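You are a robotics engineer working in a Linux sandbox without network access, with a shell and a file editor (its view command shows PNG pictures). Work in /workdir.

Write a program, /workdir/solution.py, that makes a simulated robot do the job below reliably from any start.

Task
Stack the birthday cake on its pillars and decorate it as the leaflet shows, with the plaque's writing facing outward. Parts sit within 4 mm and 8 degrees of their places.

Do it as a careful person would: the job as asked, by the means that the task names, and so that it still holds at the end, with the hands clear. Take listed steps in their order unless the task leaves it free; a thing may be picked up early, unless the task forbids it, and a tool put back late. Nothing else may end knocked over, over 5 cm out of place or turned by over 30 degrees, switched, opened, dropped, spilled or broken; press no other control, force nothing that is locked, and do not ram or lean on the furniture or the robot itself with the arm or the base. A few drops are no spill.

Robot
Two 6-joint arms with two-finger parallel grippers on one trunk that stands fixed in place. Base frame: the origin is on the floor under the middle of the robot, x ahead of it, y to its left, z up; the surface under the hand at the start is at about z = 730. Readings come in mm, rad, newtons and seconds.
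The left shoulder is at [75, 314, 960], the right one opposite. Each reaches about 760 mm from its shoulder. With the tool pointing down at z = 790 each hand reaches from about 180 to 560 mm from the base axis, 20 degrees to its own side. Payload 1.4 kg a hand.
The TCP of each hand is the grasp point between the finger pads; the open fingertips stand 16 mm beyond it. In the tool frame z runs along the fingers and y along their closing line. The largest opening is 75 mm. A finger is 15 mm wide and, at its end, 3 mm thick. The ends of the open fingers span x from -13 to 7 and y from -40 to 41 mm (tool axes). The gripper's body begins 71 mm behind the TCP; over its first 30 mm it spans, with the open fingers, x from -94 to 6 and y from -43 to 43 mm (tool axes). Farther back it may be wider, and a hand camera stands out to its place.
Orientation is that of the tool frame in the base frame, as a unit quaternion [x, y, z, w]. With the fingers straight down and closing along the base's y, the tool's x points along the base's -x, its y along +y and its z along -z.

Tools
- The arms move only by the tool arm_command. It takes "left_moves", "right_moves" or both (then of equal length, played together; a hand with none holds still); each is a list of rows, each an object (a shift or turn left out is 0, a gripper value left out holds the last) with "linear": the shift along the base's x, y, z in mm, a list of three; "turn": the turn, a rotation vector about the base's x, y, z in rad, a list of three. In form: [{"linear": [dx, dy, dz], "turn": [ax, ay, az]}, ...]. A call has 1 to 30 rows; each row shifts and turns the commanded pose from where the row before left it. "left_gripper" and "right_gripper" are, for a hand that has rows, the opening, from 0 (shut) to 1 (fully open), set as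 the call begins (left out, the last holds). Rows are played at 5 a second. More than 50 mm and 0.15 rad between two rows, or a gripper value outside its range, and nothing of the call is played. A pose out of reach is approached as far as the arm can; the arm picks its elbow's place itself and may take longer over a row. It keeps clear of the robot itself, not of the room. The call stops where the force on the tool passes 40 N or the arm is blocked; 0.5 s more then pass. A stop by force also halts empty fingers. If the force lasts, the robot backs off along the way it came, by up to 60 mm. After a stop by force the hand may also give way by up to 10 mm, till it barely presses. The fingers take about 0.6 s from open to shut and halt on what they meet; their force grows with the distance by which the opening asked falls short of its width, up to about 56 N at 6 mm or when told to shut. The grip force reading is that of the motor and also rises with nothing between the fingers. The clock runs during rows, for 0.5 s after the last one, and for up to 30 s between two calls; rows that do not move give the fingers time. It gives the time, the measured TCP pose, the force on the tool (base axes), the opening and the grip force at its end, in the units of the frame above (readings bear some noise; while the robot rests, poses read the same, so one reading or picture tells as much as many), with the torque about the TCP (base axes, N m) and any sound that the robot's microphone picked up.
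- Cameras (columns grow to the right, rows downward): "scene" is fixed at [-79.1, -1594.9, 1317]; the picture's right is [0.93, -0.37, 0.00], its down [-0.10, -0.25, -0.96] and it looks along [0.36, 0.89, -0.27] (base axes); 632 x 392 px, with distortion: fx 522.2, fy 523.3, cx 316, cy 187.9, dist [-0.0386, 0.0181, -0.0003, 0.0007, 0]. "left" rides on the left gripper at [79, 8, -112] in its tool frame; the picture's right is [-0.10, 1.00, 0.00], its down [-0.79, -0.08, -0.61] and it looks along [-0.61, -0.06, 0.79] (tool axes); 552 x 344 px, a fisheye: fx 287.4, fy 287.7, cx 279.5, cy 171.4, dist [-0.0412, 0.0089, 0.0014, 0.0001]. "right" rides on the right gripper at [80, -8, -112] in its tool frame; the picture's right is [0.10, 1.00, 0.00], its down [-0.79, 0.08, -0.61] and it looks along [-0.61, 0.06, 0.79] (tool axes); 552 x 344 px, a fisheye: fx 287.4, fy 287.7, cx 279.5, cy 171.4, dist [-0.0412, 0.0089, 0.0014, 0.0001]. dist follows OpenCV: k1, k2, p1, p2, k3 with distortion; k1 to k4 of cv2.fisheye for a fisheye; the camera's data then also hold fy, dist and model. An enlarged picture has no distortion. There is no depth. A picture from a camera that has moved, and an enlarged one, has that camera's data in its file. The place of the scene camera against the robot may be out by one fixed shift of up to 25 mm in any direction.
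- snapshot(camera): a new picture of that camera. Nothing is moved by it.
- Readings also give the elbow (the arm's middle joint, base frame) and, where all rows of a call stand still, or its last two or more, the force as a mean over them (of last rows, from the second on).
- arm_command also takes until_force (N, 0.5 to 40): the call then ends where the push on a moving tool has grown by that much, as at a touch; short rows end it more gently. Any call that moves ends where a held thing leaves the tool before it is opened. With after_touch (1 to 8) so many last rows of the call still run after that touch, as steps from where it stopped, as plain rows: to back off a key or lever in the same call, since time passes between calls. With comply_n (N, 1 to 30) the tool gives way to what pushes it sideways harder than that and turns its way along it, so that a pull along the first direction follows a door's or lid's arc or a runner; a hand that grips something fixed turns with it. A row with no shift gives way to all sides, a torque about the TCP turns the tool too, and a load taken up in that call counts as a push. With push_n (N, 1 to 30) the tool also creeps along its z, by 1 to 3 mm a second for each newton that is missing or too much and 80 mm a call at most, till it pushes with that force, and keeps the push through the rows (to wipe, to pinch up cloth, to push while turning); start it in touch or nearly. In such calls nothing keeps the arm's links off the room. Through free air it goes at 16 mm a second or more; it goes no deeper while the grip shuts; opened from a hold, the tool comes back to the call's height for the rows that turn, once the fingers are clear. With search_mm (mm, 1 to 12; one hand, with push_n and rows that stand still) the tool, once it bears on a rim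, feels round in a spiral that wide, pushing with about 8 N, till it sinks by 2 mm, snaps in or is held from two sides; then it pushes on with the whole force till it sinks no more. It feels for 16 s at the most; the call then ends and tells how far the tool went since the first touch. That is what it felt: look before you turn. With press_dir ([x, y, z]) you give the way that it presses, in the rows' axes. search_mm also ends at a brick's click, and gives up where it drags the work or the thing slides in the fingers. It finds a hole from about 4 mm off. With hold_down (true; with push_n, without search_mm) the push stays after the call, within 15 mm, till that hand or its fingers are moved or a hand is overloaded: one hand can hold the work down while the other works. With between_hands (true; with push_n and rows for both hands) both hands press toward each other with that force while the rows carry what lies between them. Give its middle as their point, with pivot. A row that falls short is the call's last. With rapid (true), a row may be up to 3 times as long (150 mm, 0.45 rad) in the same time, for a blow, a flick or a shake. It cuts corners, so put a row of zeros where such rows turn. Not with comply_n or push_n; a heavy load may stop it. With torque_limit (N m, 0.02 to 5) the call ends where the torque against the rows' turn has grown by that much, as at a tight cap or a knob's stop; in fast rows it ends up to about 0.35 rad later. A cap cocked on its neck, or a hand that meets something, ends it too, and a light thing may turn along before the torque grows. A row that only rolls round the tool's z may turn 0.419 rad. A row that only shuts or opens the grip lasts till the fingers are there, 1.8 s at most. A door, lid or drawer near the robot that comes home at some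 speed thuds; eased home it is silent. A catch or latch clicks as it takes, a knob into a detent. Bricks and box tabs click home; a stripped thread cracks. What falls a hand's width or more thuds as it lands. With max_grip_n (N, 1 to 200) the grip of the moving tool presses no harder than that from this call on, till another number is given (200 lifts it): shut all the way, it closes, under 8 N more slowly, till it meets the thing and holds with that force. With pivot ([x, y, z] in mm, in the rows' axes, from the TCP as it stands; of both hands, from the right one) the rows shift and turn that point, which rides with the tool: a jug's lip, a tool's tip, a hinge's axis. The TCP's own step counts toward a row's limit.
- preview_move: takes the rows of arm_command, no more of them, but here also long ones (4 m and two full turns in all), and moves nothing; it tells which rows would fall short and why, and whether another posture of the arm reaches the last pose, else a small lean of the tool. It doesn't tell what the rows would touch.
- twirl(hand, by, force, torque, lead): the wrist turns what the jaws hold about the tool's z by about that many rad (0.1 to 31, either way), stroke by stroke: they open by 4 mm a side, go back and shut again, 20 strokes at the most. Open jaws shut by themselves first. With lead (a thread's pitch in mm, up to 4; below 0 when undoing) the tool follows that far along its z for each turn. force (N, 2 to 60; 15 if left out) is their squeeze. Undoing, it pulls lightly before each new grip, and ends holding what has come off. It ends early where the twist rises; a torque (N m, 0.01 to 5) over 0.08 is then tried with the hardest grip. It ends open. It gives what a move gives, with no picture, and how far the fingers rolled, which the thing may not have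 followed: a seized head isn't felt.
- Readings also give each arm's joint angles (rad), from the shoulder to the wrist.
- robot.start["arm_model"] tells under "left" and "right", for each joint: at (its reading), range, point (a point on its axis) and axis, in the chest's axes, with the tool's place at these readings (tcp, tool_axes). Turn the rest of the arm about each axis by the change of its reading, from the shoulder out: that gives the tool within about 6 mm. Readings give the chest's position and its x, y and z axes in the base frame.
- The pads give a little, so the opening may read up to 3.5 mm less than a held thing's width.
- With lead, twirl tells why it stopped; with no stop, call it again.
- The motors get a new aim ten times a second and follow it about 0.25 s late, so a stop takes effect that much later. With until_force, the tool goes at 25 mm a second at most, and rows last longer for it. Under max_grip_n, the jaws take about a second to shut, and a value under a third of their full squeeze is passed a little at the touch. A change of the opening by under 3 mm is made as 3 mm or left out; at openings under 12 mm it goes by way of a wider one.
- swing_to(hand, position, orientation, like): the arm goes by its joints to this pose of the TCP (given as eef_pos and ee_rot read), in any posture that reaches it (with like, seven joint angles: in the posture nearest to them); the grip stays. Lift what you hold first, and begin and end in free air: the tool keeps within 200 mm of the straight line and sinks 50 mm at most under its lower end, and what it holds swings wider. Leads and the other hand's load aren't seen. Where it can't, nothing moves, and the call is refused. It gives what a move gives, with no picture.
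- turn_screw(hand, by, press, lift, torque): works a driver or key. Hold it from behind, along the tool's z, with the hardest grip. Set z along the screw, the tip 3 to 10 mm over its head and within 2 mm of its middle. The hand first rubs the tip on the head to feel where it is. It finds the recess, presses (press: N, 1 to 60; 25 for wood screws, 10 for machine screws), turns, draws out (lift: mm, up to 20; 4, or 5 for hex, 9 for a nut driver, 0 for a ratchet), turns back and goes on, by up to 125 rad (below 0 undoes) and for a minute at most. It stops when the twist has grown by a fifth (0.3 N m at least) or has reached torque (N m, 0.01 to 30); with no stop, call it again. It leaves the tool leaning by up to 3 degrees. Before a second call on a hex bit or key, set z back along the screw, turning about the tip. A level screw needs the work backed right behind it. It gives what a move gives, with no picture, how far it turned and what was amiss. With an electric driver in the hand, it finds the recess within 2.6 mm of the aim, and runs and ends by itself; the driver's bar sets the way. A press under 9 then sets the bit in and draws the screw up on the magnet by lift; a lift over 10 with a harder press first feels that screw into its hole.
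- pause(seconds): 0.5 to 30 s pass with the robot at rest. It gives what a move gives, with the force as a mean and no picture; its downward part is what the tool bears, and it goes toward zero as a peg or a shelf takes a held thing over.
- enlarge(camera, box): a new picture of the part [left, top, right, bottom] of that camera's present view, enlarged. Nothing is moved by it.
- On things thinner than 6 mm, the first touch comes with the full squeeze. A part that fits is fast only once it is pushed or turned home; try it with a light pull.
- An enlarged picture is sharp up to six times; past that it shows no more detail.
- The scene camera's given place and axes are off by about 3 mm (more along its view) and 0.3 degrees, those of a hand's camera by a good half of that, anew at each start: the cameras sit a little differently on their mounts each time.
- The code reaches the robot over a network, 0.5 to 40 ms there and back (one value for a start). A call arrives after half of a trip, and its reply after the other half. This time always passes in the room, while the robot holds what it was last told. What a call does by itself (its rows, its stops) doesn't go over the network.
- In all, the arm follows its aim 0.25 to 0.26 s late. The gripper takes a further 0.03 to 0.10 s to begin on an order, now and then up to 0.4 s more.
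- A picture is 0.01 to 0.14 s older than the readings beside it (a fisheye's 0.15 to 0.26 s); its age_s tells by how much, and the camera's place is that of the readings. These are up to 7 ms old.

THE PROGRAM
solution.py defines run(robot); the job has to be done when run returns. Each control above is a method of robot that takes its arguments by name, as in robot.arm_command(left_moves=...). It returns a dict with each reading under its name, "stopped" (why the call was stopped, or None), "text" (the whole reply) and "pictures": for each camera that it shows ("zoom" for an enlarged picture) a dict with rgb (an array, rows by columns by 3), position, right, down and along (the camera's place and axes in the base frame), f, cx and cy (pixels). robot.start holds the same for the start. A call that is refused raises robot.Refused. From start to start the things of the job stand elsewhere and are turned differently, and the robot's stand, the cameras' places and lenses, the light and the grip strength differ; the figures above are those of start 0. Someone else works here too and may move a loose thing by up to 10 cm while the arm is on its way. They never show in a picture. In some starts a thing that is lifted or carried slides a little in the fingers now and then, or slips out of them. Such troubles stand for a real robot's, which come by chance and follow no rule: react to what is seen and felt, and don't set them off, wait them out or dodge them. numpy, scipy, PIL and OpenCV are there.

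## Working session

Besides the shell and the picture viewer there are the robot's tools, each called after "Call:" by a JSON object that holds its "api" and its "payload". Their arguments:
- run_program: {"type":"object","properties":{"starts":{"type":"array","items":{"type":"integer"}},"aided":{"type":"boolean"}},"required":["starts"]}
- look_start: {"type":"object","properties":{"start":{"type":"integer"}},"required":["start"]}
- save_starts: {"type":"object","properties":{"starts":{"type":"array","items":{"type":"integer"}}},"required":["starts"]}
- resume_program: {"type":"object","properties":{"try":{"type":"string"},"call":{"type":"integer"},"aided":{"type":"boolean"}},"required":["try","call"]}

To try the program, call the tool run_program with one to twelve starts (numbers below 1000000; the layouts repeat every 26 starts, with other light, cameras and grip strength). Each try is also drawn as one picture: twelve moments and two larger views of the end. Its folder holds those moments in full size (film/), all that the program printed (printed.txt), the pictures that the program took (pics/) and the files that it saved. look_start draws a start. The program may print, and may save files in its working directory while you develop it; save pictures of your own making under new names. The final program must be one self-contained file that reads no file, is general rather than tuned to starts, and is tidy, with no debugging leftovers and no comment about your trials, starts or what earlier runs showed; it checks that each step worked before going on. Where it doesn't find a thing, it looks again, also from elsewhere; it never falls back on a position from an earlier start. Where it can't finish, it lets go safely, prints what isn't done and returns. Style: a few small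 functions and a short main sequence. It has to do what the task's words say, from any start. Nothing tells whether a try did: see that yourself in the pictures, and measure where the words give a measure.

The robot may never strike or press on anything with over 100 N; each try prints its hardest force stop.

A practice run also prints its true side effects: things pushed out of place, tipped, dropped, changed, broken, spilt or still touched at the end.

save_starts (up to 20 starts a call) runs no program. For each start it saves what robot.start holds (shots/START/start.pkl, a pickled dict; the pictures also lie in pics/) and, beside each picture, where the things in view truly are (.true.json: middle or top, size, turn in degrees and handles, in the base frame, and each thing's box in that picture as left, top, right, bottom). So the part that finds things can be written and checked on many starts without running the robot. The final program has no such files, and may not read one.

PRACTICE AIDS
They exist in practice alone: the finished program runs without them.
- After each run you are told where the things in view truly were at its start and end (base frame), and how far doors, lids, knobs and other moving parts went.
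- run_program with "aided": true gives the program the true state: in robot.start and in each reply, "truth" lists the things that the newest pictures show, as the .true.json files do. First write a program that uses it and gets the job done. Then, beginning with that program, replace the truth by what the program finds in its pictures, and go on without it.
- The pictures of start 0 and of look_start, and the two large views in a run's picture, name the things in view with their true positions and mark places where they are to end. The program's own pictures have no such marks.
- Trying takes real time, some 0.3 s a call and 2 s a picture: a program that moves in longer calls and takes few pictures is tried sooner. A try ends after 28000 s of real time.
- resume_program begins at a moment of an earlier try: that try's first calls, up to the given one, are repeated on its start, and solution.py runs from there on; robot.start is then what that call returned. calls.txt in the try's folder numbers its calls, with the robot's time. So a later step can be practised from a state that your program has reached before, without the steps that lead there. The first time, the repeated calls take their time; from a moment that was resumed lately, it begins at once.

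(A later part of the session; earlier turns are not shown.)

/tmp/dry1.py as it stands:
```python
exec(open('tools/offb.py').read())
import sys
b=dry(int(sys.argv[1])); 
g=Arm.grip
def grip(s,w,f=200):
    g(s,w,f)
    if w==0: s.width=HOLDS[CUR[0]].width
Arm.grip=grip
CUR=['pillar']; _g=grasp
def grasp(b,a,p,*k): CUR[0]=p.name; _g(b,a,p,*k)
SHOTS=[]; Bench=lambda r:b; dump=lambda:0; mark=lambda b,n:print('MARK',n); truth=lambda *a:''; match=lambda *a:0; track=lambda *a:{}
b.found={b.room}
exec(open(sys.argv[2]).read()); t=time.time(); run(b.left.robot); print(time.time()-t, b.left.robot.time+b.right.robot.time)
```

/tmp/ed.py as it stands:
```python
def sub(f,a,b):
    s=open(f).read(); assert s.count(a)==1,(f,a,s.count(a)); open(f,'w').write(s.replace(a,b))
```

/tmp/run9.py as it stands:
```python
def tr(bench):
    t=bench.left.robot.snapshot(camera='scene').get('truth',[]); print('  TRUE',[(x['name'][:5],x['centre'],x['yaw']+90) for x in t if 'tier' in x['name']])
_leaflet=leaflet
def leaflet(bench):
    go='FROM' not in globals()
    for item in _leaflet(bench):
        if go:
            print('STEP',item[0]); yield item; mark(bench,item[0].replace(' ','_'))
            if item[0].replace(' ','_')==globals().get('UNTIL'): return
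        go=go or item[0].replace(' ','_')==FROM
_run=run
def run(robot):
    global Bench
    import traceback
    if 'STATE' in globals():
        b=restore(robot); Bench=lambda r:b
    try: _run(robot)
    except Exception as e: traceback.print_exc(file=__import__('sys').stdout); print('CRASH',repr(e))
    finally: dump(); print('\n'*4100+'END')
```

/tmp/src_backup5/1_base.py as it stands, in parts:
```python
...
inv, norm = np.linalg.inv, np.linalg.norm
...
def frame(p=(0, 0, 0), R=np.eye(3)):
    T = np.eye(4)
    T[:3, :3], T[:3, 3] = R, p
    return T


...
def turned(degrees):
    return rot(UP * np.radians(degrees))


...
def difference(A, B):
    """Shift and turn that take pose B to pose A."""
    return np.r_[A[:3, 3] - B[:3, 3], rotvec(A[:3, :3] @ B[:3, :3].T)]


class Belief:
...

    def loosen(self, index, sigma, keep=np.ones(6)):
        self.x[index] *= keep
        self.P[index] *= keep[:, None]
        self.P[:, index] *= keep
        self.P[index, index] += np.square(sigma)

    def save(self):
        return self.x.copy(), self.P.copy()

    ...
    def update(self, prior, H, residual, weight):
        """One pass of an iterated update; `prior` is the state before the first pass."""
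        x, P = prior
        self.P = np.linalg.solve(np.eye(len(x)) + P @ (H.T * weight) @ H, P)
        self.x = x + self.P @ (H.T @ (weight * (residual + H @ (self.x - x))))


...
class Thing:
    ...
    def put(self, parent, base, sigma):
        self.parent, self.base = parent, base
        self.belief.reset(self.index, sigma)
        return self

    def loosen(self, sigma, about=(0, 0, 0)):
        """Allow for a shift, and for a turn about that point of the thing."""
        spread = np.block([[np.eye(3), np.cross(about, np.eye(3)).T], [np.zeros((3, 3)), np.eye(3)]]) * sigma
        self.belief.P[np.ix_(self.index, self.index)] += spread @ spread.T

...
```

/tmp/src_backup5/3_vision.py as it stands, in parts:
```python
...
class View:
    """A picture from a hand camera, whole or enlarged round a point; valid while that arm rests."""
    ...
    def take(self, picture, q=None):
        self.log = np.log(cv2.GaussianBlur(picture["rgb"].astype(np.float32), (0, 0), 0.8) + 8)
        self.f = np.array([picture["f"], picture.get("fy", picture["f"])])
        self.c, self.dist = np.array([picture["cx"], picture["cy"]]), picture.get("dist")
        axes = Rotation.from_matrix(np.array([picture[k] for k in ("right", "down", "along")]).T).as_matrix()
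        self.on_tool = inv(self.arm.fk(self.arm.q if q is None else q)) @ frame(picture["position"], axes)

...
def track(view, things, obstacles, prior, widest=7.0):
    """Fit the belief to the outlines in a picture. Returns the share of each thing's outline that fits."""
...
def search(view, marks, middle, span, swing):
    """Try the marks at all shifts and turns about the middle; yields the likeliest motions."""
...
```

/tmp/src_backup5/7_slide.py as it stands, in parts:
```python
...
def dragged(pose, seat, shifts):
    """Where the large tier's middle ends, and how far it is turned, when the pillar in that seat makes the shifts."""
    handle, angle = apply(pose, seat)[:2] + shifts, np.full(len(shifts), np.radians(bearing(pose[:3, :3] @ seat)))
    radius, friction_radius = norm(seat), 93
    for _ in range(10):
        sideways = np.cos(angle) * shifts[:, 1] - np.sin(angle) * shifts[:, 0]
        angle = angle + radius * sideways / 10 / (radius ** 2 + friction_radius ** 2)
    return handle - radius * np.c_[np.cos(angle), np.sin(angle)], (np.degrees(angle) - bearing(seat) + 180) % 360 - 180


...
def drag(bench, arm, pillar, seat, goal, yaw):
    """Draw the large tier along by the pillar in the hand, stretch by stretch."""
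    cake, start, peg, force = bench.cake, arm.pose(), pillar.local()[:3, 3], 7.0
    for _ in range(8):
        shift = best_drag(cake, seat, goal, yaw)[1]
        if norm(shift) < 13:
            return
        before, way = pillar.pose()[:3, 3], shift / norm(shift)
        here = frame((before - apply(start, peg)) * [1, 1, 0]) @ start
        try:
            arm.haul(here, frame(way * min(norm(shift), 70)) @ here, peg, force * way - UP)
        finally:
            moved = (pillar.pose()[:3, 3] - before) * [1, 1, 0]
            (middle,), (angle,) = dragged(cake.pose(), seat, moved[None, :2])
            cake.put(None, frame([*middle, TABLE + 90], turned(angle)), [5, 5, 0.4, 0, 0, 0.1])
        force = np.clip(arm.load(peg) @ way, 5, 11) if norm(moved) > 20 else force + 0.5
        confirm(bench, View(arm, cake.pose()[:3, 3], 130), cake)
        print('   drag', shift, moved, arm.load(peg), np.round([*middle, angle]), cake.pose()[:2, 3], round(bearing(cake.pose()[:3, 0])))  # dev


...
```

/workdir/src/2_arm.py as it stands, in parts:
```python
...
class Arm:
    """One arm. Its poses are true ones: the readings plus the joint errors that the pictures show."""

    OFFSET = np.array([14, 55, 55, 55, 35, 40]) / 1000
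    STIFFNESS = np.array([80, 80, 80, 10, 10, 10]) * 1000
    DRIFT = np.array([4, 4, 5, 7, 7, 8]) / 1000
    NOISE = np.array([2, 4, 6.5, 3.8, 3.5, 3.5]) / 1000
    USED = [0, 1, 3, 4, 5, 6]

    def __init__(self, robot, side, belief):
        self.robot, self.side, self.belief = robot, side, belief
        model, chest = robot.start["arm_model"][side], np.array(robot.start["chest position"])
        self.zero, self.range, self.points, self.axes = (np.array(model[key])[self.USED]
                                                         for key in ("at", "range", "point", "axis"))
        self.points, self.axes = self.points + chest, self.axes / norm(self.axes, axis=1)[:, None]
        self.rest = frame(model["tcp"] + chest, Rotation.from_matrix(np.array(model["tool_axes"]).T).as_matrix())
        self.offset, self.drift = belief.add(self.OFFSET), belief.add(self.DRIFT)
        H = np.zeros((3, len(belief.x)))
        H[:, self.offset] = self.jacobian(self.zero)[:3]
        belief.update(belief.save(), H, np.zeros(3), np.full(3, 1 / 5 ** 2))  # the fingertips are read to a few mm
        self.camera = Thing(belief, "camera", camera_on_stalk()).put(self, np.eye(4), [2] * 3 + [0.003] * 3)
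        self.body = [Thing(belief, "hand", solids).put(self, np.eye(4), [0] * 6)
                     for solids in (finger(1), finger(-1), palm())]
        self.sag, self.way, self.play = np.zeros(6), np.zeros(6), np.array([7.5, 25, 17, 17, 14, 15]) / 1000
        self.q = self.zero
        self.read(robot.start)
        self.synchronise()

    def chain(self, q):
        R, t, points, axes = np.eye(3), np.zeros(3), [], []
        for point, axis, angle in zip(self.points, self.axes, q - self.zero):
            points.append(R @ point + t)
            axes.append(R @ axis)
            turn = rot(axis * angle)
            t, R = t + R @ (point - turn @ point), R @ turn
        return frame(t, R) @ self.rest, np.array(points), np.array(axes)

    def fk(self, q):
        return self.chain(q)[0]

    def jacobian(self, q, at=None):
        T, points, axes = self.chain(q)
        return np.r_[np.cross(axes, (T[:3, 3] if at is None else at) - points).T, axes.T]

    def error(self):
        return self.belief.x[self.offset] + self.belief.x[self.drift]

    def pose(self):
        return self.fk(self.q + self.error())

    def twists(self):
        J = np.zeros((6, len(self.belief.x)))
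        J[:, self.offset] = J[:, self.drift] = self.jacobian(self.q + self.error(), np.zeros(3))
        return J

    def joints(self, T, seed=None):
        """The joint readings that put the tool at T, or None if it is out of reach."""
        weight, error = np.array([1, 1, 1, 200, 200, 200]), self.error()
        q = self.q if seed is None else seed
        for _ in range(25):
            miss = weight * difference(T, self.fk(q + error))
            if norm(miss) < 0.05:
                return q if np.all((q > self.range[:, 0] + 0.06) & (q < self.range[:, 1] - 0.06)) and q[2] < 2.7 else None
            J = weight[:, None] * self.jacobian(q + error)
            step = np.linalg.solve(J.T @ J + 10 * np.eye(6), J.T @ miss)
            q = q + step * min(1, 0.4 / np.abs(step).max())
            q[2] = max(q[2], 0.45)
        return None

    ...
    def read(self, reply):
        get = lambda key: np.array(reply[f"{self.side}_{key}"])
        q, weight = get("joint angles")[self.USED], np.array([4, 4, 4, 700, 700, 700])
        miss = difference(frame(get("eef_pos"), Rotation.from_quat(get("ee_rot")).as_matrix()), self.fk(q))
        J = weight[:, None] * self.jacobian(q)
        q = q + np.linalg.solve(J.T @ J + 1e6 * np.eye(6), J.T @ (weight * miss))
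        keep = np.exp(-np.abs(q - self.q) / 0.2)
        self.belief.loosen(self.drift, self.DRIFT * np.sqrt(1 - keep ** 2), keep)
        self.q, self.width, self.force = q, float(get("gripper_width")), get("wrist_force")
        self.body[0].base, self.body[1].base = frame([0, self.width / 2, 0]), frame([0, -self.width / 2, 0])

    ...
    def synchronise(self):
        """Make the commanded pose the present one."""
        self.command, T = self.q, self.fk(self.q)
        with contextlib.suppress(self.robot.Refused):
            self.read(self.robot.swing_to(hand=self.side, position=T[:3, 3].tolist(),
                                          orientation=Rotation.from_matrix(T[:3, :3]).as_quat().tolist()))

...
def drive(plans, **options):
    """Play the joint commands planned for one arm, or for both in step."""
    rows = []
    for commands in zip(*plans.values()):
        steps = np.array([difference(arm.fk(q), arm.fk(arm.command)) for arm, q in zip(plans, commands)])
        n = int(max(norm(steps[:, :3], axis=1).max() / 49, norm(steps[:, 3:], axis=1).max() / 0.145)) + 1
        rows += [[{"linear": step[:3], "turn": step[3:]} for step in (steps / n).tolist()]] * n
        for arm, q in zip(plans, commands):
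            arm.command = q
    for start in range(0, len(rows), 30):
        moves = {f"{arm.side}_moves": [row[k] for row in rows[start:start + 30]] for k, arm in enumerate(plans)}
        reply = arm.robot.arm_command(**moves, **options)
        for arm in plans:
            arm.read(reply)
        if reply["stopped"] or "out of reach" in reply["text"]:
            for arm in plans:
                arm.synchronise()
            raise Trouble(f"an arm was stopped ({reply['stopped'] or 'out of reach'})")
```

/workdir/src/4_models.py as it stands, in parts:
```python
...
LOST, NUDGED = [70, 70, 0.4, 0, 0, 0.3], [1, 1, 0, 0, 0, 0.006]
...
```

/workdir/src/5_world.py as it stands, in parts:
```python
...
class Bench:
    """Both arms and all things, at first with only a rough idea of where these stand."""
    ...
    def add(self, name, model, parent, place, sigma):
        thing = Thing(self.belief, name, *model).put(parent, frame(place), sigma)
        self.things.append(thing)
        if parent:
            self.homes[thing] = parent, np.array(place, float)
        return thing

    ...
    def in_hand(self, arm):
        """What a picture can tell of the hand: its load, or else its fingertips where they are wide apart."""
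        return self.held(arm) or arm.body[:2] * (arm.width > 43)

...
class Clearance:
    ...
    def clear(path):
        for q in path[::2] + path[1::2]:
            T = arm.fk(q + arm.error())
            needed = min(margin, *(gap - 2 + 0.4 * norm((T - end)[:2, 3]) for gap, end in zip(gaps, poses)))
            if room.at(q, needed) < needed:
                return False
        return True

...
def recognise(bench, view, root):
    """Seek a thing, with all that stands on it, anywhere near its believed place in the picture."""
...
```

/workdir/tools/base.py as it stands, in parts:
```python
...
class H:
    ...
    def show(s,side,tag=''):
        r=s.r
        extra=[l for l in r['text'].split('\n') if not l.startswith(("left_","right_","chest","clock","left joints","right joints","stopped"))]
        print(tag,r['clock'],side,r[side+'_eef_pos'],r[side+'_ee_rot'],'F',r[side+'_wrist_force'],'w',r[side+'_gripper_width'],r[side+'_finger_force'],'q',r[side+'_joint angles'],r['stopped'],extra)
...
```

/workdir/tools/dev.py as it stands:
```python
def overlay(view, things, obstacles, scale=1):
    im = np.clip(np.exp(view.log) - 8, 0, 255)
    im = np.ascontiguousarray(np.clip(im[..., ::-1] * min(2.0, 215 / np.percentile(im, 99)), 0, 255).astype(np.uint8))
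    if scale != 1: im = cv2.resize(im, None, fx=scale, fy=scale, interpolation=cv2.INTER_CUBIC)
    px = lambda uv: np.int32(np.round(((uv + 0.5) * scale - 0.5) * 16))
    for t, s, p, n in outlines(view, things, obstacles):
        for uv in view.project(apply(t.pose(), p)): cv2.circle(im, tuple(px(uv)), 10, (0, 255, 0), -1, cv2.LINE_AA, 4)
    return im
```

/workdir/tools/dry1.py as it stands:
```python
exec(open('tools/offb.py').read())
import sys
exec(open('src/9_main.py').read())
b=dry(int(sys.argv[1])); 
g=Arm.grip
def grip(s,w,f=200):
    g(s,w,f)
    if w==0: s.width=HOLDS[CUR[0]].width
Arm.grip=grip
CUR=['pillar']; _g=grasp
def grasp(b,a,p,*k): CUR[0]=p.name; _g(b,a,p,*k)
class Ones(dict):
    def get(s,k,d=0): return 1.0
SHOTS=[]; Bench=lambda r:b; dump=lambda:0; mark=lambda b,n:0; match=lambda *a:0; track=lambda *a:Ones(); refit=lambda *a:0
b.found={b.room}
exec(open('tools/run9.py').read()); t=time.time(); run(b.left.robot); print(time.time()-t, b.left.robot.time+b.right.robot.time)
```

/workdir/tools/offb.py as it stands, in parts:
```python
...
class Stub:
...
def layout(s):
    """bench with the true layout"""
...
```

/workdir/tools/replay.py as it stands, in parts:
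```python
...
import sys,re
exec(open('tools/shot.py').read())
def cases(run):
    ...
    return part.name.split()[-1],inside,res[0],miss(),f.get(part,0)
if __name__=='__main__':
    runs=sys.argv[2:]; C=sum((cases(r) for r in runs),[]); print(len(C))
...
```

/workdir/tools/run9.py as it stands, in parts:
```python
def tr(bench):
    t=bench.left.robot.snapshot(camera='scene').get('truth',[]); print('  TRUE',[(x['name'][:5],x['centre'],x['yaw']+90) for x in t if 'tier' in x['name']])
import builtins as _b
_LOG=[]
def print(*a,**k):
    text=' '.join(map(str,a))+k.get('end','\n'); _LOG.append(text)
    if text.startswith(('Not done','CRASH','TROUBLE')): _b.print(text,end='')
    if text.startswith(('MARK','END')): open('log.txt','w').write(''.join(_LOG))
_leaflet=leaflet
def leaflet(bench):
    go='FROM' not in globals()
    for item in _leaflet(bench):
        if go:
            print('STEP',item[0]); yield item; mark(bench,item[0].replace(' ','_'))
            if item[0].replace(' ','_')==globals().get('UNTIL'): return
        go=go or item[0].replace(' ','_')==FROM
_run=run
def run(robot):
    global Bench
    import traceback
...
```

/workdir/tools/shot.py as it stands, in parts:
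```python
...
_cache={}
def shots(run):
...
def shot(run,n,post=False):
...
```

View /tmp/m.png

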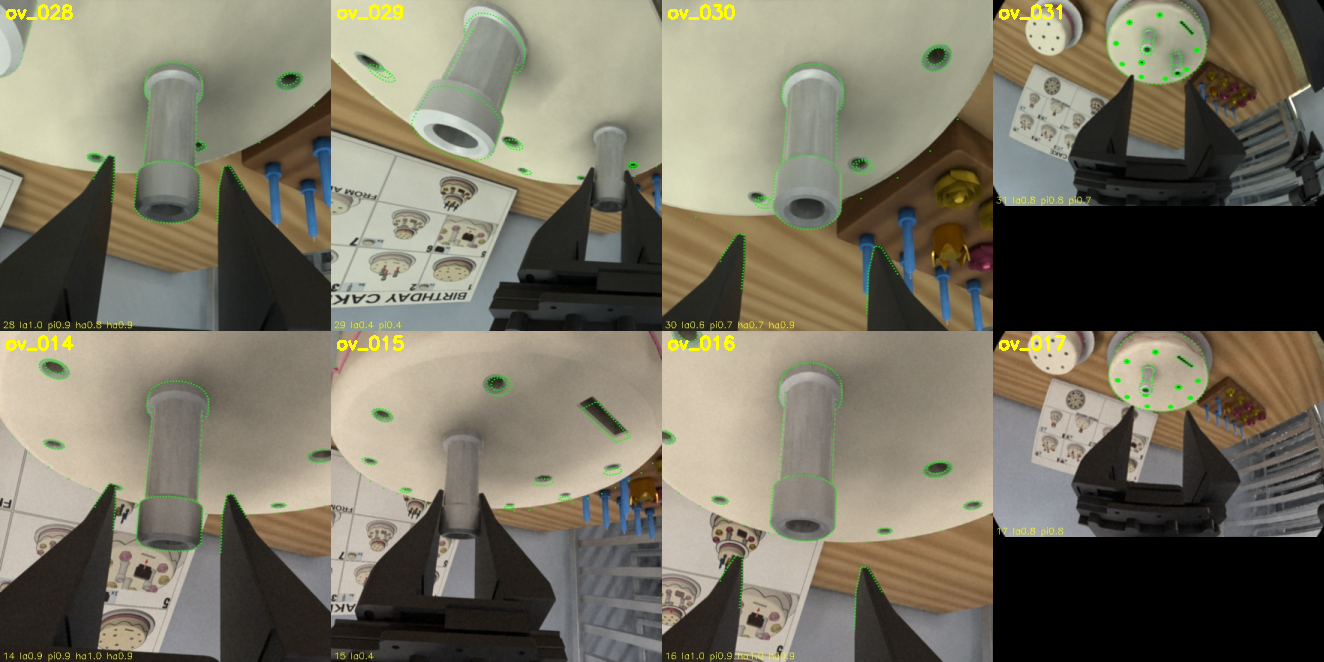

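```bash
cd /workdir && cp -r src /tmp/src_backup6 && cat > /tmp/e2.py <<'EOF'
exec(open('/tmp/ed.py').read())
import re
f='src/2_arm.py'
sub(f,'''    """One arm. Its poses are true ones: the readings plus the joint errors that the pictures show."""

    OFFSET = np.array([14, 55, 55, 55, 35, 40]) / 1000
''','''    """One arm. Its poses are true ones: the readings plus the errors of its joints and base that the pictures show."""

    OFFSET = np.array([9, 14, 14, 55, 32, 45]) / 1000
''')
sub(f,'''    USED = [0, 1, 3, 4, 5, 6]
''','''    USED = [0, 1, 3, 4, 5, 6]
    WORKING = np.array([0.04, 0.85, 1.35, 0.9, np.pi / 2, 0])  # in this posture the errors cancel at the fingertips
''')
sub(f,'''        self.offset, self.drift = belief.add(self.OFFSET), belief.add(self.DRIFT)
        H = np.zeros((3, len(belief.x)))
        H[:, self.offset] = self.jacobian(self.zero)[:3]
        belief.update(belief.save(), H, np.zeros(3), np.full(3, 1 / 5 ** 2))  # the fingertips are read to a few mm
''','''        self.offset, self.drift, self.shift = belief.add(self.OFFSET), belief.add(self.DRIFT), belief.add([40] * 3)
        H = np.zeros((3, len(belief.x)))
        H[:, self.offset], H[:, self.shift] = self.jacobian(self.WORKING)[:3], np.eye(3)
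        belief.update(belief.save(), H, np.zeros(3), np.full(3, 1 / 2 ** 2))
''')
sub(f,'''    def chain(self, q):
        R, t, points, axes = np.eye(3), np.zeros(3), [], []
        for point, axis, angle in zip(self.points, self.axes, q - self.zero):
''','''    def chain(self, q, true=True):
        """The tool's pose and the joints' points and axes at these joint readings."""
        errors = self.belief.x * true
        R, t, points, axes = np.eye(3), errors[self.shift], [], []
        for point, axis, angle in zip(self.points, self.axes, q + errors[self.offset] + errors[self.drift] - self.zero):
''')
sub(f,'''    def jacobian(self''','''    def as_read(self, q):
        return self.chain(q, true=False)[0]

    def jacobian(self''')
sub(f,'''    def error(self):
        return self.belief.x[self.offset] + self.belief.x[self.drift]

''','')
sub(f,'''np.zeros(3))
        return J
''','''np.zeros(3))
        J[:3, self.shift] = np.eye(3)
        return J
''')
sub(f,'weight, error = np.array([1, 1, 1, 200, 200, 200]), self.error()\n        q = self.q if seed is None else seed','weight, q = np.array([1, 1, 1, 200, 200, 200]), self.q if seed is None else seed')
sub(f,'.as_matrix()), self.fk(q))','.as_matrix()), self.as_read(q))')
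sub(f,'self.command, T = self.q, self.fk(self.q)','self.command, T = self.q, self.as_read(self.q)')
sub(f,'difference(arm.fk(q), arm.fk(arm.command))','difference(arm.as_read(q), arm.as_read(arm.command))')
sub('src/3_vision.py','inv(self.arm.fk(self.arm.q if q is None else q))','inv(self.arm.as_read(self.arm.q if q is None else q))')
for f in ('src/2_arm.py','src/5_world.py'):
    s=open(f).read(); s=re.sub(r' \+ (self\.arm\.|self\.|arm\.)error\(\)','',s).replace('q + error','q'); open(f,'w').write(s)
sub('src/7_slide.py','norm(seat), 93','norm(seat), 112')
sub('src/7_slide.py','''turned(angle)), [5, 5, 0.4, 0, 0, 0.1])''','''turned(angle)), [4, 4, 0.4, 0, 0, 0]).loosen([0, 0, 0, 0, 0, 0.1], seat)''')
EOF
python3 /tmp/e2.py; grep -n "error\|\.fk(" src/*.py | cut -c1-170; grep -n "NUDGED\|belief.loosen" src/*.py | cut -c1-170
```

```text
src/1_base.py:97:    """Kalman state shared by the arms' joint errors and the poses of all things."""
src/2_arm.py:24:    """One arm. Its poses are true ones: the readings plus the errors of its joints and base that the pictures show."""
src/2_arm.py:31:    WORKING = np.array([0.04, 0.85, 1.35, 0.9, np.pi / 2, 0])  # in this posture the errors cancel at the fingertips
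src/2_arm.py:54:        errors = self.belief.x * true
src/2_arm.py:55:        R, t, points, axes = np.eye(3), errors[self.shift], [], []
src/2_arm.py:56:        for point, axis, angle in zip(self.points, self.axes, qs[self.offset] + errors[self.drift] - self.zero):
src/2_arm.py:74:        return self.fk(self.q)
src/2_arm.py:86:            miss = weight * difference(T, self.fk(q))
src/2_arm.py:101:        return self.joints(T, min(seeds, key=lambda q: norm(difference(T, self.fk(q))[3:])))
src/2_arm.py:148:        path, T = [], self.fk(q)
src/2_arm.py:205:            J = self.jacobian(q, apply(self.fk(q), point))[:3]
src/5_world.py:98:            T = arm.fk(q)
src/2_arm.py:110:        self.belief.loosen(self.drift, self.DRIFT * np.sqrt(1 - keep ** 2), keep)
src/3_vision.py:15:        arm.belief.loosen(arm.drift, [0.0008] * 6)
src/4_models.py:19:LOST, NUDGED = [70, 70, 0.4, 0, 0, 0.3], [1, 1, 0, 0, 0, 0.006]
src/5_world.py:198:    root_of(thing).loosen(NUDGED)
src/6_parts.py:161:        self.bench.belief.loosen(self.arm.drift, self.arm.DRIFT / 2)
src/8_tier.py:98:    bench.found.add(tier.put(None, start, NUDGED))
```

```bash
cd /workdir && cat > /tmp/e3.py <<'EOF'
exec(open('/tmp/ed.py').read())
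sub('src/2_arm.py','qs[self.offset]','q + errors[self.offset]')
sub('src/1_base.py','keep=np.ones(6)):','keep=1.0):')
sub('src/1_base.py','self.P[index] *= keep[:, None]','self.P[index] *= np.reshape(keep, (-1, 1))')
EOF
python3 /tmp/e3.py; cat > /tmp/sv.py <<'EOF'
exec(open('tools/shot.py').read())
np.set_printoptions(precision=1)
def fresh(run):
    S=shots(run); start=_cache[run][0]; robot=Stub(None)
    robot.start=dict(start, pictures={c: dict(p, rgb=np.zeros(p['rgb'], np.uint8)) for c, p in start['pictures'].items()})
    return Bench(robot),S
def view(b,s):
    arm=getattr(b,s['side']); a=s['prior']['arms'][arm.side=='right']
    keep=np.exp(-np.abs(a['q']-arm.q)/0.2); b.belief.loosen(arm.drift,arm.DRIFT*np.sqrt(1-keep**2),keep)
    arm.q,arm.width=a['q'],a['width']; arm.body[0].base,arm.body[1].base=frame([0,arm.width/2,0]),frame([0,-arm.width/2,0])
    w=View.__new__(View); w.f,w.c,w.dist,w.on_tool,w.arm=s['f'],s['c'],s['dist'],s['on_tool'],arm
    w.log=np.log(cv2.GaussianBlur(cv2.imdecode(s['image'],1).astype(np.float32),(0,0),0.8)+8); return w
if __name__=='__main__':
  for run in sorted(glob.glob('runs/04[345]_start*'))[int(sys.argv[1])::2]:
    run=run[5:]; b,S=fresh(run); t=layout(int(run.split('start')[1])%26); out=[]
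    for n,name in enumerate(['tray','cake','cake','stand','block']):
        root=getattr(b,name); root.put(None,root.pose(),LOST); v=view(b,S[n])
        track(v,b.in_hand(v.arm),v.arm.body,b.belief.save()); ok=recognise(b,v,root); b.found.add(root)
        out.append((name,ok,(root.pose()-getattr(t,name).pose())[:2,3].round(0).tolist() if name!='block' else ''))
    print(run,*out,np.degrees(b.belief.x[b.left.offset]),np.degrees(b.belief.x[b.right.offset])); _cache.clear()
EOF
export OMP_NUM_THREADS=1; (python3 /tmp/sv.py 0 > /tmp/o0 2>&1 &  python3 /tmp/sv.py 1 > /tmp/o1 2>&1; wait); sort /tmp/o0 /tmp/o1 | tr -d "'(),"
```

```text
043_start55 tray True [-1.0 0.0] cake True [6.0 -7.0] cake False [6.0 -7.0] stand False [-44.0 23.0] block False  [-0.   1.2 -0.1  0.6  0.4 -1.3] [0. 0. 0. 0. 0. 0.]
043_start57 tray True [-3.0 2.0] cake True [3.0 -8.0] cake False [3.0 -8.0] stand False [-15.0 20.0] block True  [-0.   1.1 -0.1 -0.7  1.1 -3. ] [ 0.  -0.6  0.1  0.7  0.8 -0.5]
043_start60 tray True [-1.0 -5.0] cake True [5.0 -6.0] cake False [5.0 -6.0] stand True [1.0 -2.0] block True  [-0.   1.2 -0.1 -0.1  0.3  1.1] [-0.  -0.9  0.2  1.1 -1.8 -0.5]
043_start63 tray True [-5.0 -17.0] cake True [3.0 -8.0] cake False [3.0 -8.0] stand True [0.0 -0.0] block True  [-0.   1.7 -0.2 -0.7 -1.   4.3] [ 0.  -0.6  0.1  0.5  0.3 -1.6]
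043_start65 tray True [-5.0 5.0] cake True [4.0 -2.0] cake False [4.0 -2.0] stand True [10.0 3.0] block False  [-0.   1.  -0.1  0.5  0.2 -0.8] [-0.  -0.2 -0.1 -0.8 -1.4  1.6]
043_start70 tray True [-3.0 0.0] cake True [3.0 -10.0] cake False [3.0 -10.0] stand False [104.0 22.0] block True  [ 0.   1.1  0.1  3.4  0.4 -4.9] [-0.   0.6 -0.2 -1.   0.5 -0.1]
043_start72 tray True [-1.0 -6.0] cake True [6.0 -11.0] cake False [6.0 -11.0] stand False [-15.0 22.0] block True  [0.  1.2 0.1 3.5 1.  0.7] [ 0.   0.5 -0.2 -1.   1.4 -0.7]
043_start76 tray True [-5.0 -5.0] cake True [6.0 -9.0] cake False [6.0 -9.0] stand False [7.0 14.0] block True  [0.  1.  0.2 5.  1.6 0.5] [ 0.   0.1  0.   0.9 -0.1 -0.2]
044_start57 tray True [-2.0 2.0] cake True [3.0 -8.0] cake True [4.0 -4.0] stand True [-4.0 -3.0] block True  [-0.   1.2 -0.1 -0.5  1.  -3.1] [ 0.  -0.5  0.1  0.4  0.5 -1.6]
044_start70 tray True [-3.0 0.0] cake True [3.0 -11.0] cake True [2.0 -0.0] stand True [-0.0 -1.0] block False  [ 0.   1.1  0.1  3.2  0.4 -5.3] [ 0.  -0.1 -0.1 -2.1  0.4 -0.5]
044_start76 tray True [-5.0 -5.0] cake True [6.0 -7.0] cake True [4.0 -2.0] stand True [-2.0 -3.0] block True  [0.  1.1 0.2 4.9 1.7 1.2] [ 0.  -0.9  0.2  0.9 -0.5 -2.8]
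044_start8 tray True [-2.0 -5.0] cake True [5.0 -7.0] cake True [1.0 1.0] stand True [-1.0 -2.0] block True  [-0.   1.4 -0.1 -0.4  0.2  1.2] [-0.  -0.5  0.   0.3 -2.2  0.2]
045_start78 tray True [-4.0 -0.0] cake True [0.0 -9.0] cake True [2.0 -3.0] stand True [-5.0 -2.0] block True  [-0.   1.5 -0.2 -1.5  0.6 -3.5] [ 0.  -0.4  0.  -0.9 -1.2 -2.4]
045_start79 tray True [-4.0 8.0] cake True [15.0 6.0] cake True [3.0 6.0] stand True [1.0 -0.0] block True  [-0.   1.5 -0.5 -5.2  0.6  2. ] [-0.  -0.7  0.4  5.2  0.6 -1.4]
045_start80 tray True [-4.0 -3.0] cake True [4.0 -9.0] cake True [-0.0 0.0] stand True [-3.0 0.0] block True  [-0.   1.5 -0.   1.7 -0.5  0.4] [-0.  -0.6 -0.  -1.  -3.1 -0.7]
045_start81 tray True [-1.0 -0.0] cake True [6.0 -9.0] cake True [5.0 -9.0] stand True [-4.0 -7.0] block True  [-0.   1.4 -0.1  0.1  0.3 -1.5] [-0.  -0.1 -0.1 -2.5 -2.2 -4.4]
```

```bash
cd /workdir && cat > /tmp/rf.py <<'EOF'
import re,glob,sys,os,numpy as np
for d in sorted(glob.glob(sys.argv[1])):
    f=d+'/log.txt' if os.path.exists(d+'/log.txt') else d+'/printed.txt'; step=''; n=0
    for l in open(f):
        if l.startswith('STEP'): step=l.strip()
        m=re.search(r'\[(\d+)\]  refit \[(.*?)\] \[(.*?)\]',l)
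        if m:
            n+=1; g=np.array(m[2].split(),float); v=np.array(m[3].split(),float)
            if g.argmax()>0 or np.abs(v[:3]).max()>2.5 or np.abs(v[3:]).max()>7: print(d[5:],step,m[1],g,v)
    print(d,n)
EOF
python3 /tmp/rf.py 'runs/04[345]_*'
```

```text
runs/043_start55 0
runs/043_start57 0
runs/043_start60 0
runs/043_start63 0
runs/043_start65 0
runs/043_start70 0
runs/043_start72 0
runs/043_start76 0
runs/044_start57 19
runs/044_start70 36
044_start76 STEP pink rose 3 70 [105.  96.  71.  98.  22.  53.] [-3.2 -0.  -1.8  0.6 -0.7 -0.1]
044_start76 STEP yellow rose 1 87 [92. 82. 73. 93. 71. 56.] [-3.3 -0.2  2.9  0.2 -7.6 -0.3]
044_start76 STEP yellow rose 2 114 [61. 89. 86. 55. 73. 57.] [-0.8  0.6 -2.5 -0.2  2.2  0. ]
044_start76 STEP yellow rose 4 130 [77. 67. 60. 78. 63. 32.] [-4.9 -0.2  3.2 -1.  -0.7  0.6]
044_start76 STEP the crown 183 [80. 67. 60. 81. 28. 83.] [ -8.4   0.1   5.3   0.2 -18.8  -0.1]
044_start76 STEP the crown 197 [88. 73. 77. 91. 60. 67.] [-2.5 -0.1  1.9 -0.4 -8.5  0.3]
044_start76 STEP the crown 211 [65. 72. 69. 32. 49. 29.] [ 1.3 -0.4 -5.   0.4 11.2 -0.4]
044_start76 STEP candle 1 222 [98. 86. 84. 64. 60. 61.] [-1.  -0.3 -3.3  0.1  5.5 -0. ]
runs/044_start76 62
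044_start8 STEP the crown 163 [82. 85. 64. 87. 32. 83.] [-4.1  0.1  5.6 -0.7 -2.7  0.6]
044_start8 STEP the crown 192 [79. 78. 58. 58. 51. 38.] [-0.6 -0.3 -3.  -1.1  7.7 -2.3]
044_start8 STEP the crown 196 [44. 30. 39. 50. 44. 41.] [ -4.5   0.1   2.6  -0.6 -11.3   0.6]
044_start8 STEP candle 4 280 [50. 50. 51. 27. 36. 30.] [ 2.9 -0.4 -4.8  0.3  7.1 -0.1]
runs/044_start8 55
045_start78 STEP pillar 3 41 [77. 78. 34. 45. 40. 45.] [-0.5  0.5 -0.4 -0.4 -0.4  0.2]
runs/045_start78 19
045_start79 STEP pillar 3 40 [77. 70. 35. 55. 51. 44.] [-2.9  0.9  1.7 -0.6 -3.6  0.4]
045_start79 STEP pink rose 1 70 [71. 93. 49. 97. 55. 65.] [ -3.3  -1.2  -0.7   2.2 -14.4  -0.6]
runs/045_start79 12
045_start80 STEP yellow rose 3 91 [ 82. 100.  99.  66.  32.  68.] [-3.   0.8  0.2 -0.7 -0.3  0.2]
runs/045_start80 19
045_start81 STEP pink rose 3 71 [82. 97. 98. 89. 34. 78.] [-4.5  0.9  2.7  0.2  1.3  1.1]
045_start81 STEP the crown 161 [88. 95. 95. 80. 36. 78.] [-2.6  0.2  2.2 -0.2  1.3  0.2]
045_start81 STEP candle 4 191 [48. 36. 35. 55. 26. 29.] [-1.4 -0.8 -1.3  1.  -4.2 -0.4]
runs/045_start81 19
```

```bash
cd /workdir && export OMP_NUM_THREADS=1 && sed -i "s/^def print(\*a,\*\*k):/def print(*a,**k):/" tools/run9.py && timeout 500 python3 tools/dry1.py 1; tail -3 log.txt | cut -c1-200; rm -f log.txt; ./build.sh tools/dev.py tools/log.py tools/run9.py
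```

```text
   shove (25, 0) [-28.41 -52.84  -0.  ] [-0.02  0.12 -0.  ] [ 461.6 -244.4] 1
   shove (25, 0) [-19.63 -36.57  -0.  ] [-0.01  0.13 -0.  ] [ 441.97 -280.97] 1
END
```

Call:
{"api": "run_program", "payload": {"starts": [79,82,84,85,87,88]}}

```text
start 79: the program ran to its end; ended at 1209 s after 622 calls; force stops 0; side effects: none; picture: runs/046_start79/film.png
truly, at the start (base frame, mm): large cake tier middle [588.0, -30.0, 775.0], turned -93.0 degrees; small cake tier middle [442.0, -281.0, 807.0], turned -89.0 degrees; pink sugar rose middle [491.0, 395.0, 760.0], turned -102.0 degrees; yellow sugar rose middle [481.0, 344.0, 760.0], turned -102.0 degrees; pink sugar rose middle [470.0, 293.0, 760.0], turned -102.0 degrees; yellow sugar rose middle [459.0, 242.0, 760.0], turned -102.0 degrees; yellow sugar rose middle [449.0, 191.0, 760.0], turned -102.0 degrees; pink sugar rose middle [541.0, 385.0, 760.0], turned -102.0 degrees; yellow sugar rose middle [531.0, 334.0, 760.0], turned -102.0 degrees; pink sugar rose middle [520.0, 283.0, 760.0], turned -102.0 degrees; gold crown middle [509.0, 232.0, 765.0], turned -102.0 degrees; blue candle middle [499.0, 181.0, 782.0], turned -102.0 degrees; blue candle middle [591.0, 374.0, 782.0], turned -102.0 degrees; blue candle middle [580.0, 323.0, 782.0], turned -102.0 degrees; blue candle middle [570.0, 272.0, 782.0], turned -102.0 degrees; blue candle middle [559.0, 221.0, 782.0], turned -102.0 degrees
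truly, at the end (base frame, mm): large cake tier middle [321.0, -64.0, 775.0], turned -92.0 degrees; small cake tier middle [523.0, -134.0, 807.0], turned -93.0 degrees; pink sugar rose middle [371.0, 15.0, 818.0], turned -156.0 degrees; yellow sugar rose middle [301.0, -155.0, 818.0], turned -168.0 degrees; pink sugar rose middle [365.0, -147.0, 818.0], turned -158.0 degrees; yellow sugar rose middle [410.0, -35.0, 818.0], turned 159.0 degrees; yellow sugar rose middle [408.0, -99.0, 818.0], turned -150.0 degrees; pink sugar rose middle [252.0, -1.0, 818.0], turned -125.0 degrees; yellow sugar rose middle [308.0, 29.0, 818.0], turned 163.0 degrees; pink sugar rose middle [247.0, -121.0, 818.0], turned 151.0 degrees; gold crown middle [509.0, 232.0, 765.0], turned -102.0 degrees; blue candle middle [499.0, 181.0, 782.0], turned -102.0 degrees; blue candle middle [591.0, 374.0, 782.0], turned -102.0 degrees; blue candle middle [580.0, 323.0, 782.0], turned -102.0 degrees; blue candle middle [570.0, 272.0, 782.0], turned -102.0 degrees; blue candle middle [559.0, 221.0, 782.0], turned -102.0 degrees
TROUBLE Trouble('the left arm cannot reach')
TROUBLE Hopeless('the small tier is no longer on the hands')
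Not done: the small tier: the small tier is no longer on the hands
Not done: the crown: an earlier step is missing
Not done: candle 1: an earlier step is missing
Not done: candle 2: an earlier step is missing
Not done: candle 3: an earlier step is missing
Not done: candle 4: an earlier step is missing
Not done: candle 5: an earlier step is missing
Not done: candle 6: an earlier step is missing
Not done: putting the stand back: an earlier step is missing

start 82: the program ran to its end; ended at 1193 s after 589 calls; force stops 0; side effects: none; picture: runs/046_start82/film.png
truly, at the start (base frame, mm): large cake tier middle [604.0, -46.0, 775.0], turned -89.0 degrees; small cake tier middle [551.0, -301.0, 807.0], turned -90.0 degrees; pink sugar rose middle [410.0, 340.0, 760.0], turned -72.0 degrees; yellow sugar rose middle [425.0, 290.0, 760.0], turned -72.0 degrees; pink sugar rose middle [441.0, 241.0, 760.0], turned -72.0 degrees; yellow sugar rose middle [457.0, 191.0, 760.0], turned -72.0 degrees; yellow sugar rose middle [473.0, 142.0, 760.0], turned -72.0 degrees; pink sugar rose middle [458.0, 356.0, 760.0], turned -72.0 degrees; yellow sugar rose middle [474.0, 306.0, 760.0], turned -72.0 degrees; pink sugar rose middle [490.0, 257.0, 760.0], turned -72.0 degrees; gold crown middle [506.0, 207.0, 765.0], turned -72.0 degrees; blue candle middle [522.0, 158.0, 782.0], turned -72.0 degrees; blue candle middle [507.0, 371.0, 782.0], turned -72.0 degrees; blue candle middle [523.0, 322.0, 782.0], turned -72.0 degrees; blue candle middle [539.0, 272.0, 782.0], turned -72.0 degrees; blue candle middle [554.0, 223.0, 782.0], turned -72.0 degrees
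truly, at the end (base frame, mm): large cake tier middle [327.0, -58.0, 775.0], turned -92.0 degrees; small cake tier middle [533.0, -126.0, 807.0], turned -89.0 degrees; pink sugar rose middle [370.0, -141.0, 818.0], turned -98.0 degrees; yellow sugar rose middle [414.0, -94.0, 818.0], turned -89.0 degrees; pink sugar rose middle [377.0, 21.0, 818.0], turned -100.0 degrees; yellow sugar rose middle [417.0, -30.0, 818.0], turned -159.0 degrees; yellow sugar rose middle [314.0, 36.0, 818.0], turned -141.0 degrees; pink sugar rose middle [252.0, -115.0, 818.0], turned 162.0 degrees; yellow sugar rose middle [307.0, -149.0, 818.0], turned -135.0 degrees; pink sugar rose middle [258.0, 5.0, 818.0], turned -115.0 degrees; gold crown middle [506.0, 207.0, 765.0], turned -72.0 degrees; blue candle middle [522.0, 158.0, 782.0], turned -72.0 degrees; blue candle middle [507.0, 371.0, 782.0], turned -72.0 degrees; blue candle middle [523.0, 322.0, 782.0], turned -72.0 degrees; blue candle middle [538.0, 272.0, 782.0], turned -72.0 degrees; blue candle middle [554.0, 223.0, 782.0], turned -72.0 degrees
TROUBLE Unreachable('there is no way to bring the yellow rose to its place')
TROUBLE Trouble('the yellow rose or its hole is not where it should be')
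TROUBLE Trouble('the yellow rose or its hole is not where it should be')
TROUBLE Trouble('the right arm cannot reach')
TROUBLE Trouble('the right arm cannot reach')
TROUBLE Trouble('the right arm cannot reach')
TROUBLE Trouble('the right arm cannot reach')
TROUBLE Trouble('the right arm cannot reach')
TROUBLE Trouble('the right arm cannot reach')
TROUBLE Trouble('the right arm cannot reach')
Not done: the small tier: the right arm cannot reach
Not done: the crown: an earlier step is missing
Not done: candle 1: an earlier step is missing
Not done: candle 2: an earlier step is missing
Not done: candle 3: an earlier step is missing
Not done: candle 4: an earlier step is missing
Not done: candle 5: an earlier step is missing
Not done: candle 6: an earlier step is missing
Not done: putting the stand back: an earlier step is missing

start 84: the program ran to its end; ended at 1791 s after 907 calls; force stops 0; side effects: none; picture: runs/046_start84/film.png
truly, at the start (base frame, mm): large cake tier middle [617.0, -34.0, 775.0], turned -93.0 degrees; small cake tier middle [500.0, -295.0, 807.0], turned -93.0 degrees; pink sugar rose middle [451.0, 391.0, 760.0], turned -101.0 degrees; yellow sugar rose middle [441.0, 340.0, 760.0], turned -101.0 degrees; pink sugar rose middle [431.0, 289.0, 760.0], turned -101.0 degrees; yellow sugar rose middle [421.0, 238.0, 760.0], turned -101.0 degrees; yellow sugar rose middle [411.0, 187.0, 760.0], turned -101.0 degrees; pink sugar rose middle [501.0, 381.0, 760.0], turned -101.0 degrees; yellow sugar rose middle [491.0, 330.0, 760.0], turned -101.0 degrees; pink sugar rose middle [481.0, 279.0, 760.0], turned -101.0 degrees; gold crown middle [471.0, 228.0, 765.0], turned -101.0 degrees; blue candle middle [461.0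, 177.0, 782.0], turned -101.0 degrees; blue candle middle [551.0, 371.0, 782.0], turned -101.0 degrees; blue candle middle [541.0, 320.0, 782.0], turned -101.0 degrees; blue candle middle [531.0, 269.0, 782.0], turned -101.0 degrees; blue candle middle [521.0, 218.0, 782.0], turned -101.0 degrees
truly, at the end (base frame, mm): large cake tier middle [323.0, -62.0, 775.0], turned -97.0 degrees; small cake tier middle [322.0, -62.0, 904.0], turned -97.0 degrees; yellow sugar rose middle [296.0, -152.0, 818.0], turned -167.0 degrees; pink sugar rose middle [360.0, -149.0, 818.0], turned -156.0 degrees; yellow sugar rose middle [407.0, -105.0, 818.0], turned -110.0 degrees; yellow sugar rose middle [414.0, -42.0, 818.0], turned -81.0 degrees; pink sugar rose middle [260.0, 6.0, 818.0], turned -180.0 degrees; yellow sugar rose middle [319.0, 31.0, 818.0], turned 150.0 degrees; pink sugar rose middle [245.0, -113.0, 818.0], turned 136.0 degrees; gold crown middle [323.0, -62.0, 944.0], turned -100.0 degrees; blue candle middle [339.0, -100.0, 961.0], turned -119.0 degrees; blue candle middle [306.0, -23.0, 961.0], turned -164.0 degrees; blue candle middle [281.0, -56.0, 961.0], turned -178.0 degrees; blue candle middle [348.0, -28.0, 961.0], turned -147.0 degrees; blue candle middle [364.0, -67.0, 961.0], turned -142.0 degrees; blue candle middle [297.0, -95.0, 961.0], turned -128.0 degrees
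TROUBLE Trouble('the yellow rose or its hole is not where it should be')
TROUBLE Trouble('the yellow rose or its hole is not where it should be')
TROUBLE Trouble('the yellow rose or its hole is not where it should be')
TROUBLE Trouble('the yellow rose or its hole is not where it should be')

start 85: the program ran to its end; ended at 1827 s after 934 calls; force stops 0; side effects: none; picture: runs/046_start85/film.png
truly, at the start (base frame, mm): large cake tier middle [566.0, -34.0, 775.0], turned -84.0 degrees; small cake tier middle [550.0, -293.0, 807.0], turned -87.0 degrees; pink sugar rose middle [400.0, 349.0, 760.0], turned -62.0 degrees; yellow sugar rose middle [425.0, 304.0, 760.0], turned -62.0 degrees; pink sugar rose middle [449.0, 258.0, 760.0], turned -62.0 degrees; yellow sugar rose middle [474.0, 212.0, 760.0], turned -62.0 degrees; yellow sugar rose middle [499.0, 167.0, 760.0], turned -62.0 degrees; pink sugar rose middle [445.0, 374.0, 760.0], turned -62.0 degrees; yellow sugar rose middle [470.0, 328.0, 760.0], turned -62.0 degrees; pink sugar rose middle [494.0, 282.0, 760.0], turned -62.0 degrees; gold crown middle [519.0, 237.0, 765.0], turned -62.0 degrees; blue candle middle [544.0, 191.0, 782.0], turned -62.0 degrees; blue candle middle [490.0, 398.0, 782.0], turned -62.0 degrees; blue candle middle [514.0, 352.0, 782.0], turned -62.0 degrees; blue candle middle [539.0, 307.0, 782.0], turned -62.0 degrees; blue candle middle [564.0, 261.0, 782.0], turned -62.0 degrees
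truly, at the end (base frame, mm): large cake tier middle [317.0, -58.0, 775.0], turned -89.0 degrees; small cake tier middle [316.0, -57.0, 904.0], turned -89.0 degrees; pink sugar rose middle [366.0, -138.0, 818.0], turned -111.0 degrees; yellow sugar rose middle [406.0, -88.0, 818.0], turned -126.0 degrees; pink sugar rose middle [362.0, 24.0, 818.0], turned -79.0 degrees; yellow sugar rose middle [303.0, -150.0, 818.0], turned -94.0 degrees; yellow sugar rose middle [298.0, 34.0, 818.0], turned -146.0 degrees; pink sugar rose middle [247.0, -120.0, 818.0], turned 148.0 degrees; yellow sugar rose middle [404.0, -24.0, 818.0], turned -48.0 degrees; pink sugar rose middle [244.0, 1.0, 818.0], turned -110.0 degrees; gold crown middle [317.0, -58.0, 944.0], turned -96.0 degrees; blue candle middle [337.0, -21.0, 961.0], turned -99.0 degrees; blue candle middle [339.0, -93.0, 961.0], turned -91.0 degrees; blue candle middle [359.0, -57.0, 961.0], turned -103.0 degrees; blue candle middle [297.0, -94.0, 961.0], turned -139.0 degrees; blue candle middle [275.0, -59.0, 961.0], turned -121.0 degrees

start 87: the program ran to its end; ended at 1876 s after 969 calls; force stops 0; side effects: none; picture: runs/046_start87/film.png
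truly, at the start (base frame, mm): large cake tier middle [591.0, -44.0, 775.0], turned -88.0 degrees; small cake tier middle [535.0, -290.0, 807.0], turned -90.0 degrees; pink sugar rose middle [496.0, 382.0, 760.0], turned -108.0 degrees; yellow sugar rose middle [480.0, 333.0, 760.0], turned -108.0 degrees; pink sugar rose middle [464.0, 283.0, 760.0], turned -108.0 degrees; yellow sugar rose middle [447.0, 234.0, 760.0], turned -108.0 degrees; yellow sugar rose middle [431.0, 185.0, 760.0], turned -108.0 degrees; pink sugar rose middle [545.0, 366.0, 760.0], turned -108.0 degrees; yellow sugar rose middle [528.0, 317.0, 760.0], turned -108.0 degrees; pink sugar rose middle [512.0, 267.0, 760.0], turned -108.0 degrees; gold crown middle [496.0, 218.0, 765.0], turned -108.0 degrees; blue candle middle [480.0, 169.0, 782.0], turned -108.0 degrees; blue candle middle [593.0, 350.0, 782.0], turned -108.0 degrees; blue candle middle [577.0, 301.0, 782.0], turned -108.0 degrees; blue candle middle [561.0, 251.0, 782.0], turned -108.0 degrees; blue candle middle [544.0, 202.0, 782.0], turned -108.0 degrees
truly, at the end (base frame, mm): large cake tier middle [323.0, -58.0, 775.0], turned -89.0 degrees; small cake tier middle [322.0, -57.0, 904.0], turned -89.0 degrees; pink sugar rose middle [368.0, 24.0, 818.0], turned -157.0 degrees; yellow sugar rose middle [308.0, -151.0, 818.0], turned 144.0 degrees; pink sugar rose middle [371.0, -138.0, 818.0], turned -157.0 degrees; yellow sugar rose middle [410.0, -25.0, 818.0], turned -94.0 degrees; yellow sugar rose middle [412.0, -89.0, 818.0], turned -106.0 degrees; pink sugar rose middle [250.0, 0.0, 818.0], turned -125.0 degrees; yellow sugar rose middle [305.0, 34.0, 818.0], turned 163.0 degrees; pink sugar rose middle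 [252.0, -120.0, 818.0], turned 147.0 degrees; gold crown middle [322.0, -58.0, 944.0], turned -136.0 degrees; blue candle middle [344.0, -94.0, 961.0], turned -114.0 degrees; blue candle middle [300.0, -21.0, 961.0], turned -174.0 degrees; blue candle middle [280.0, -59.0, 961.0], turned -168.0 degrees; blue candle middle [342.0, -21.0, 961.0], turned -154.0 degrees; blue candle middle [302.0, -95.0, 961.0], turned -171.0 degrees

start 88: the program ran to its end; ended at 1297 s after 657 calls; force stops 0; side effects: none; picture: runs/046_start88/film.png
truly, at the start (base frame, mm): large cake tier middle [582.0, -37.0, 775.0], turned -88.0 degrees; small cake tier middle [597.0, -290.0, 807.0], turned -96.0 degrees; pink sugar rose middle [467.0, 359.0, 760.0], turned -78.0 degrees; yellow sugar rose middle [478.0, 309.0, 760.0], turned -78.0 degrees; pink sugar rose middle [489.0, 258.0, 760.0], turned -78.0 degrees; yellow sugar rose middle [500.0, 207.0, 760.0], turned -78.0 degrees; yellow sugar rose middle [512.0, 156.0, 760.0], turned -78.0 degrees; pink sugar rose middle [517.0, 370.0, 760.0], turned -78.0 degrees; yellow sugar rose middle [528.0, 320.0, 760.0], turned -78.0 degrees; pink sugar rose middle [539.0, 269.0, 760.0], turned -78.0 degrees; gold crown middle [550.0, 218.0, 765.0], turned -78.0 degrees; blue candle middle [561.0, 167.0, 782.0], turned -78.0 degrees; blue candle middle [566.0, 381.0, 782.0], turned -78.0 degrees; blue candle middle [578.0, 331.0, 782.0], turned -78.0 degrees; blue candle middle [589.0, 280.0, 782.0], turned -78.0 degrees; blue candle middle [600.0, 229.0, 782.0], turned -78.0 degrees
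truly, at the end (base frame, mm): large cake tier middle [324.0, -53.0, 775.0], turned -93.0 degrees; small cake tier middle [324.0, -52.0, 904.0], turned -93.0 degrees; pink sugar rose middle [367.0, -136.0, 818.0], turned -143.0 degrees; yellow sugar rose middle [411.0, -89.0, 818.0], turned -97.0 degrees; pink sugar rose middle [375.0, 26.0, 818.0], turned -98.0 degrees; yellow sugar rose middle [413.0, -25.0, 818.0], turned -65.0 degrees; yellow sugar rose middle [312.0, 40.0, 818.0], turned -162.0 degrees; pink sugar rose middle [250.0, -109.0, 818.0], turned 149.0 degrees; yellow sugar rose middle [304.0, -144.0, 818.0], turned -127.0 degrees; pink sugar rose middle [255.0, 11.0, 818.0], turned -111.0 degrees; gold crown middle [550.0, 218.0, 765.0], turned -78.0 degrees; blue candle middle [561.0, 167.0, 782.0], turned -78.0 degrees; blue candle middle [566.0, 381.0, 782.0], turned -78.0 degrees; blue candle middle [577.0, 331.0, 782.0], turned -78.0 degrees; blue candle middle [589.0, 280.0, 782.0], turned -78.0 degrees; blue candle middle [600.0, 229.0, 782.0], turned -78.0 degrees
TROUBLE Trouble('the left arm cannot reach')
TROUBLE Trouble('the right arm cannot reach')
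TROUBLE Trouble('the right arm cannot reach')
TROUBLE Trouble('the right arm cannot reach')
TROUBLE Trouble('the right arm cannot reach')
TROUBLE Trouble('the right arm cannot reach')
TROUBLE Trouble('the right arm cannot reach')
Not done: the small tier: the right arm cannot reach
Not done: the crown: an earlier step is missing
Not done: candle 1: an earlier step is missing
Not done: candle 2: an earlier step is missing
Not done: candle 3: an earlier step is missing
Not done: candle 4: an earlier step is missing
Not done: candle 5: an earlier step is missing
Not done: candle 6: an earlier step is missing
Not done: putting the stand back: an earlier step is missing
```

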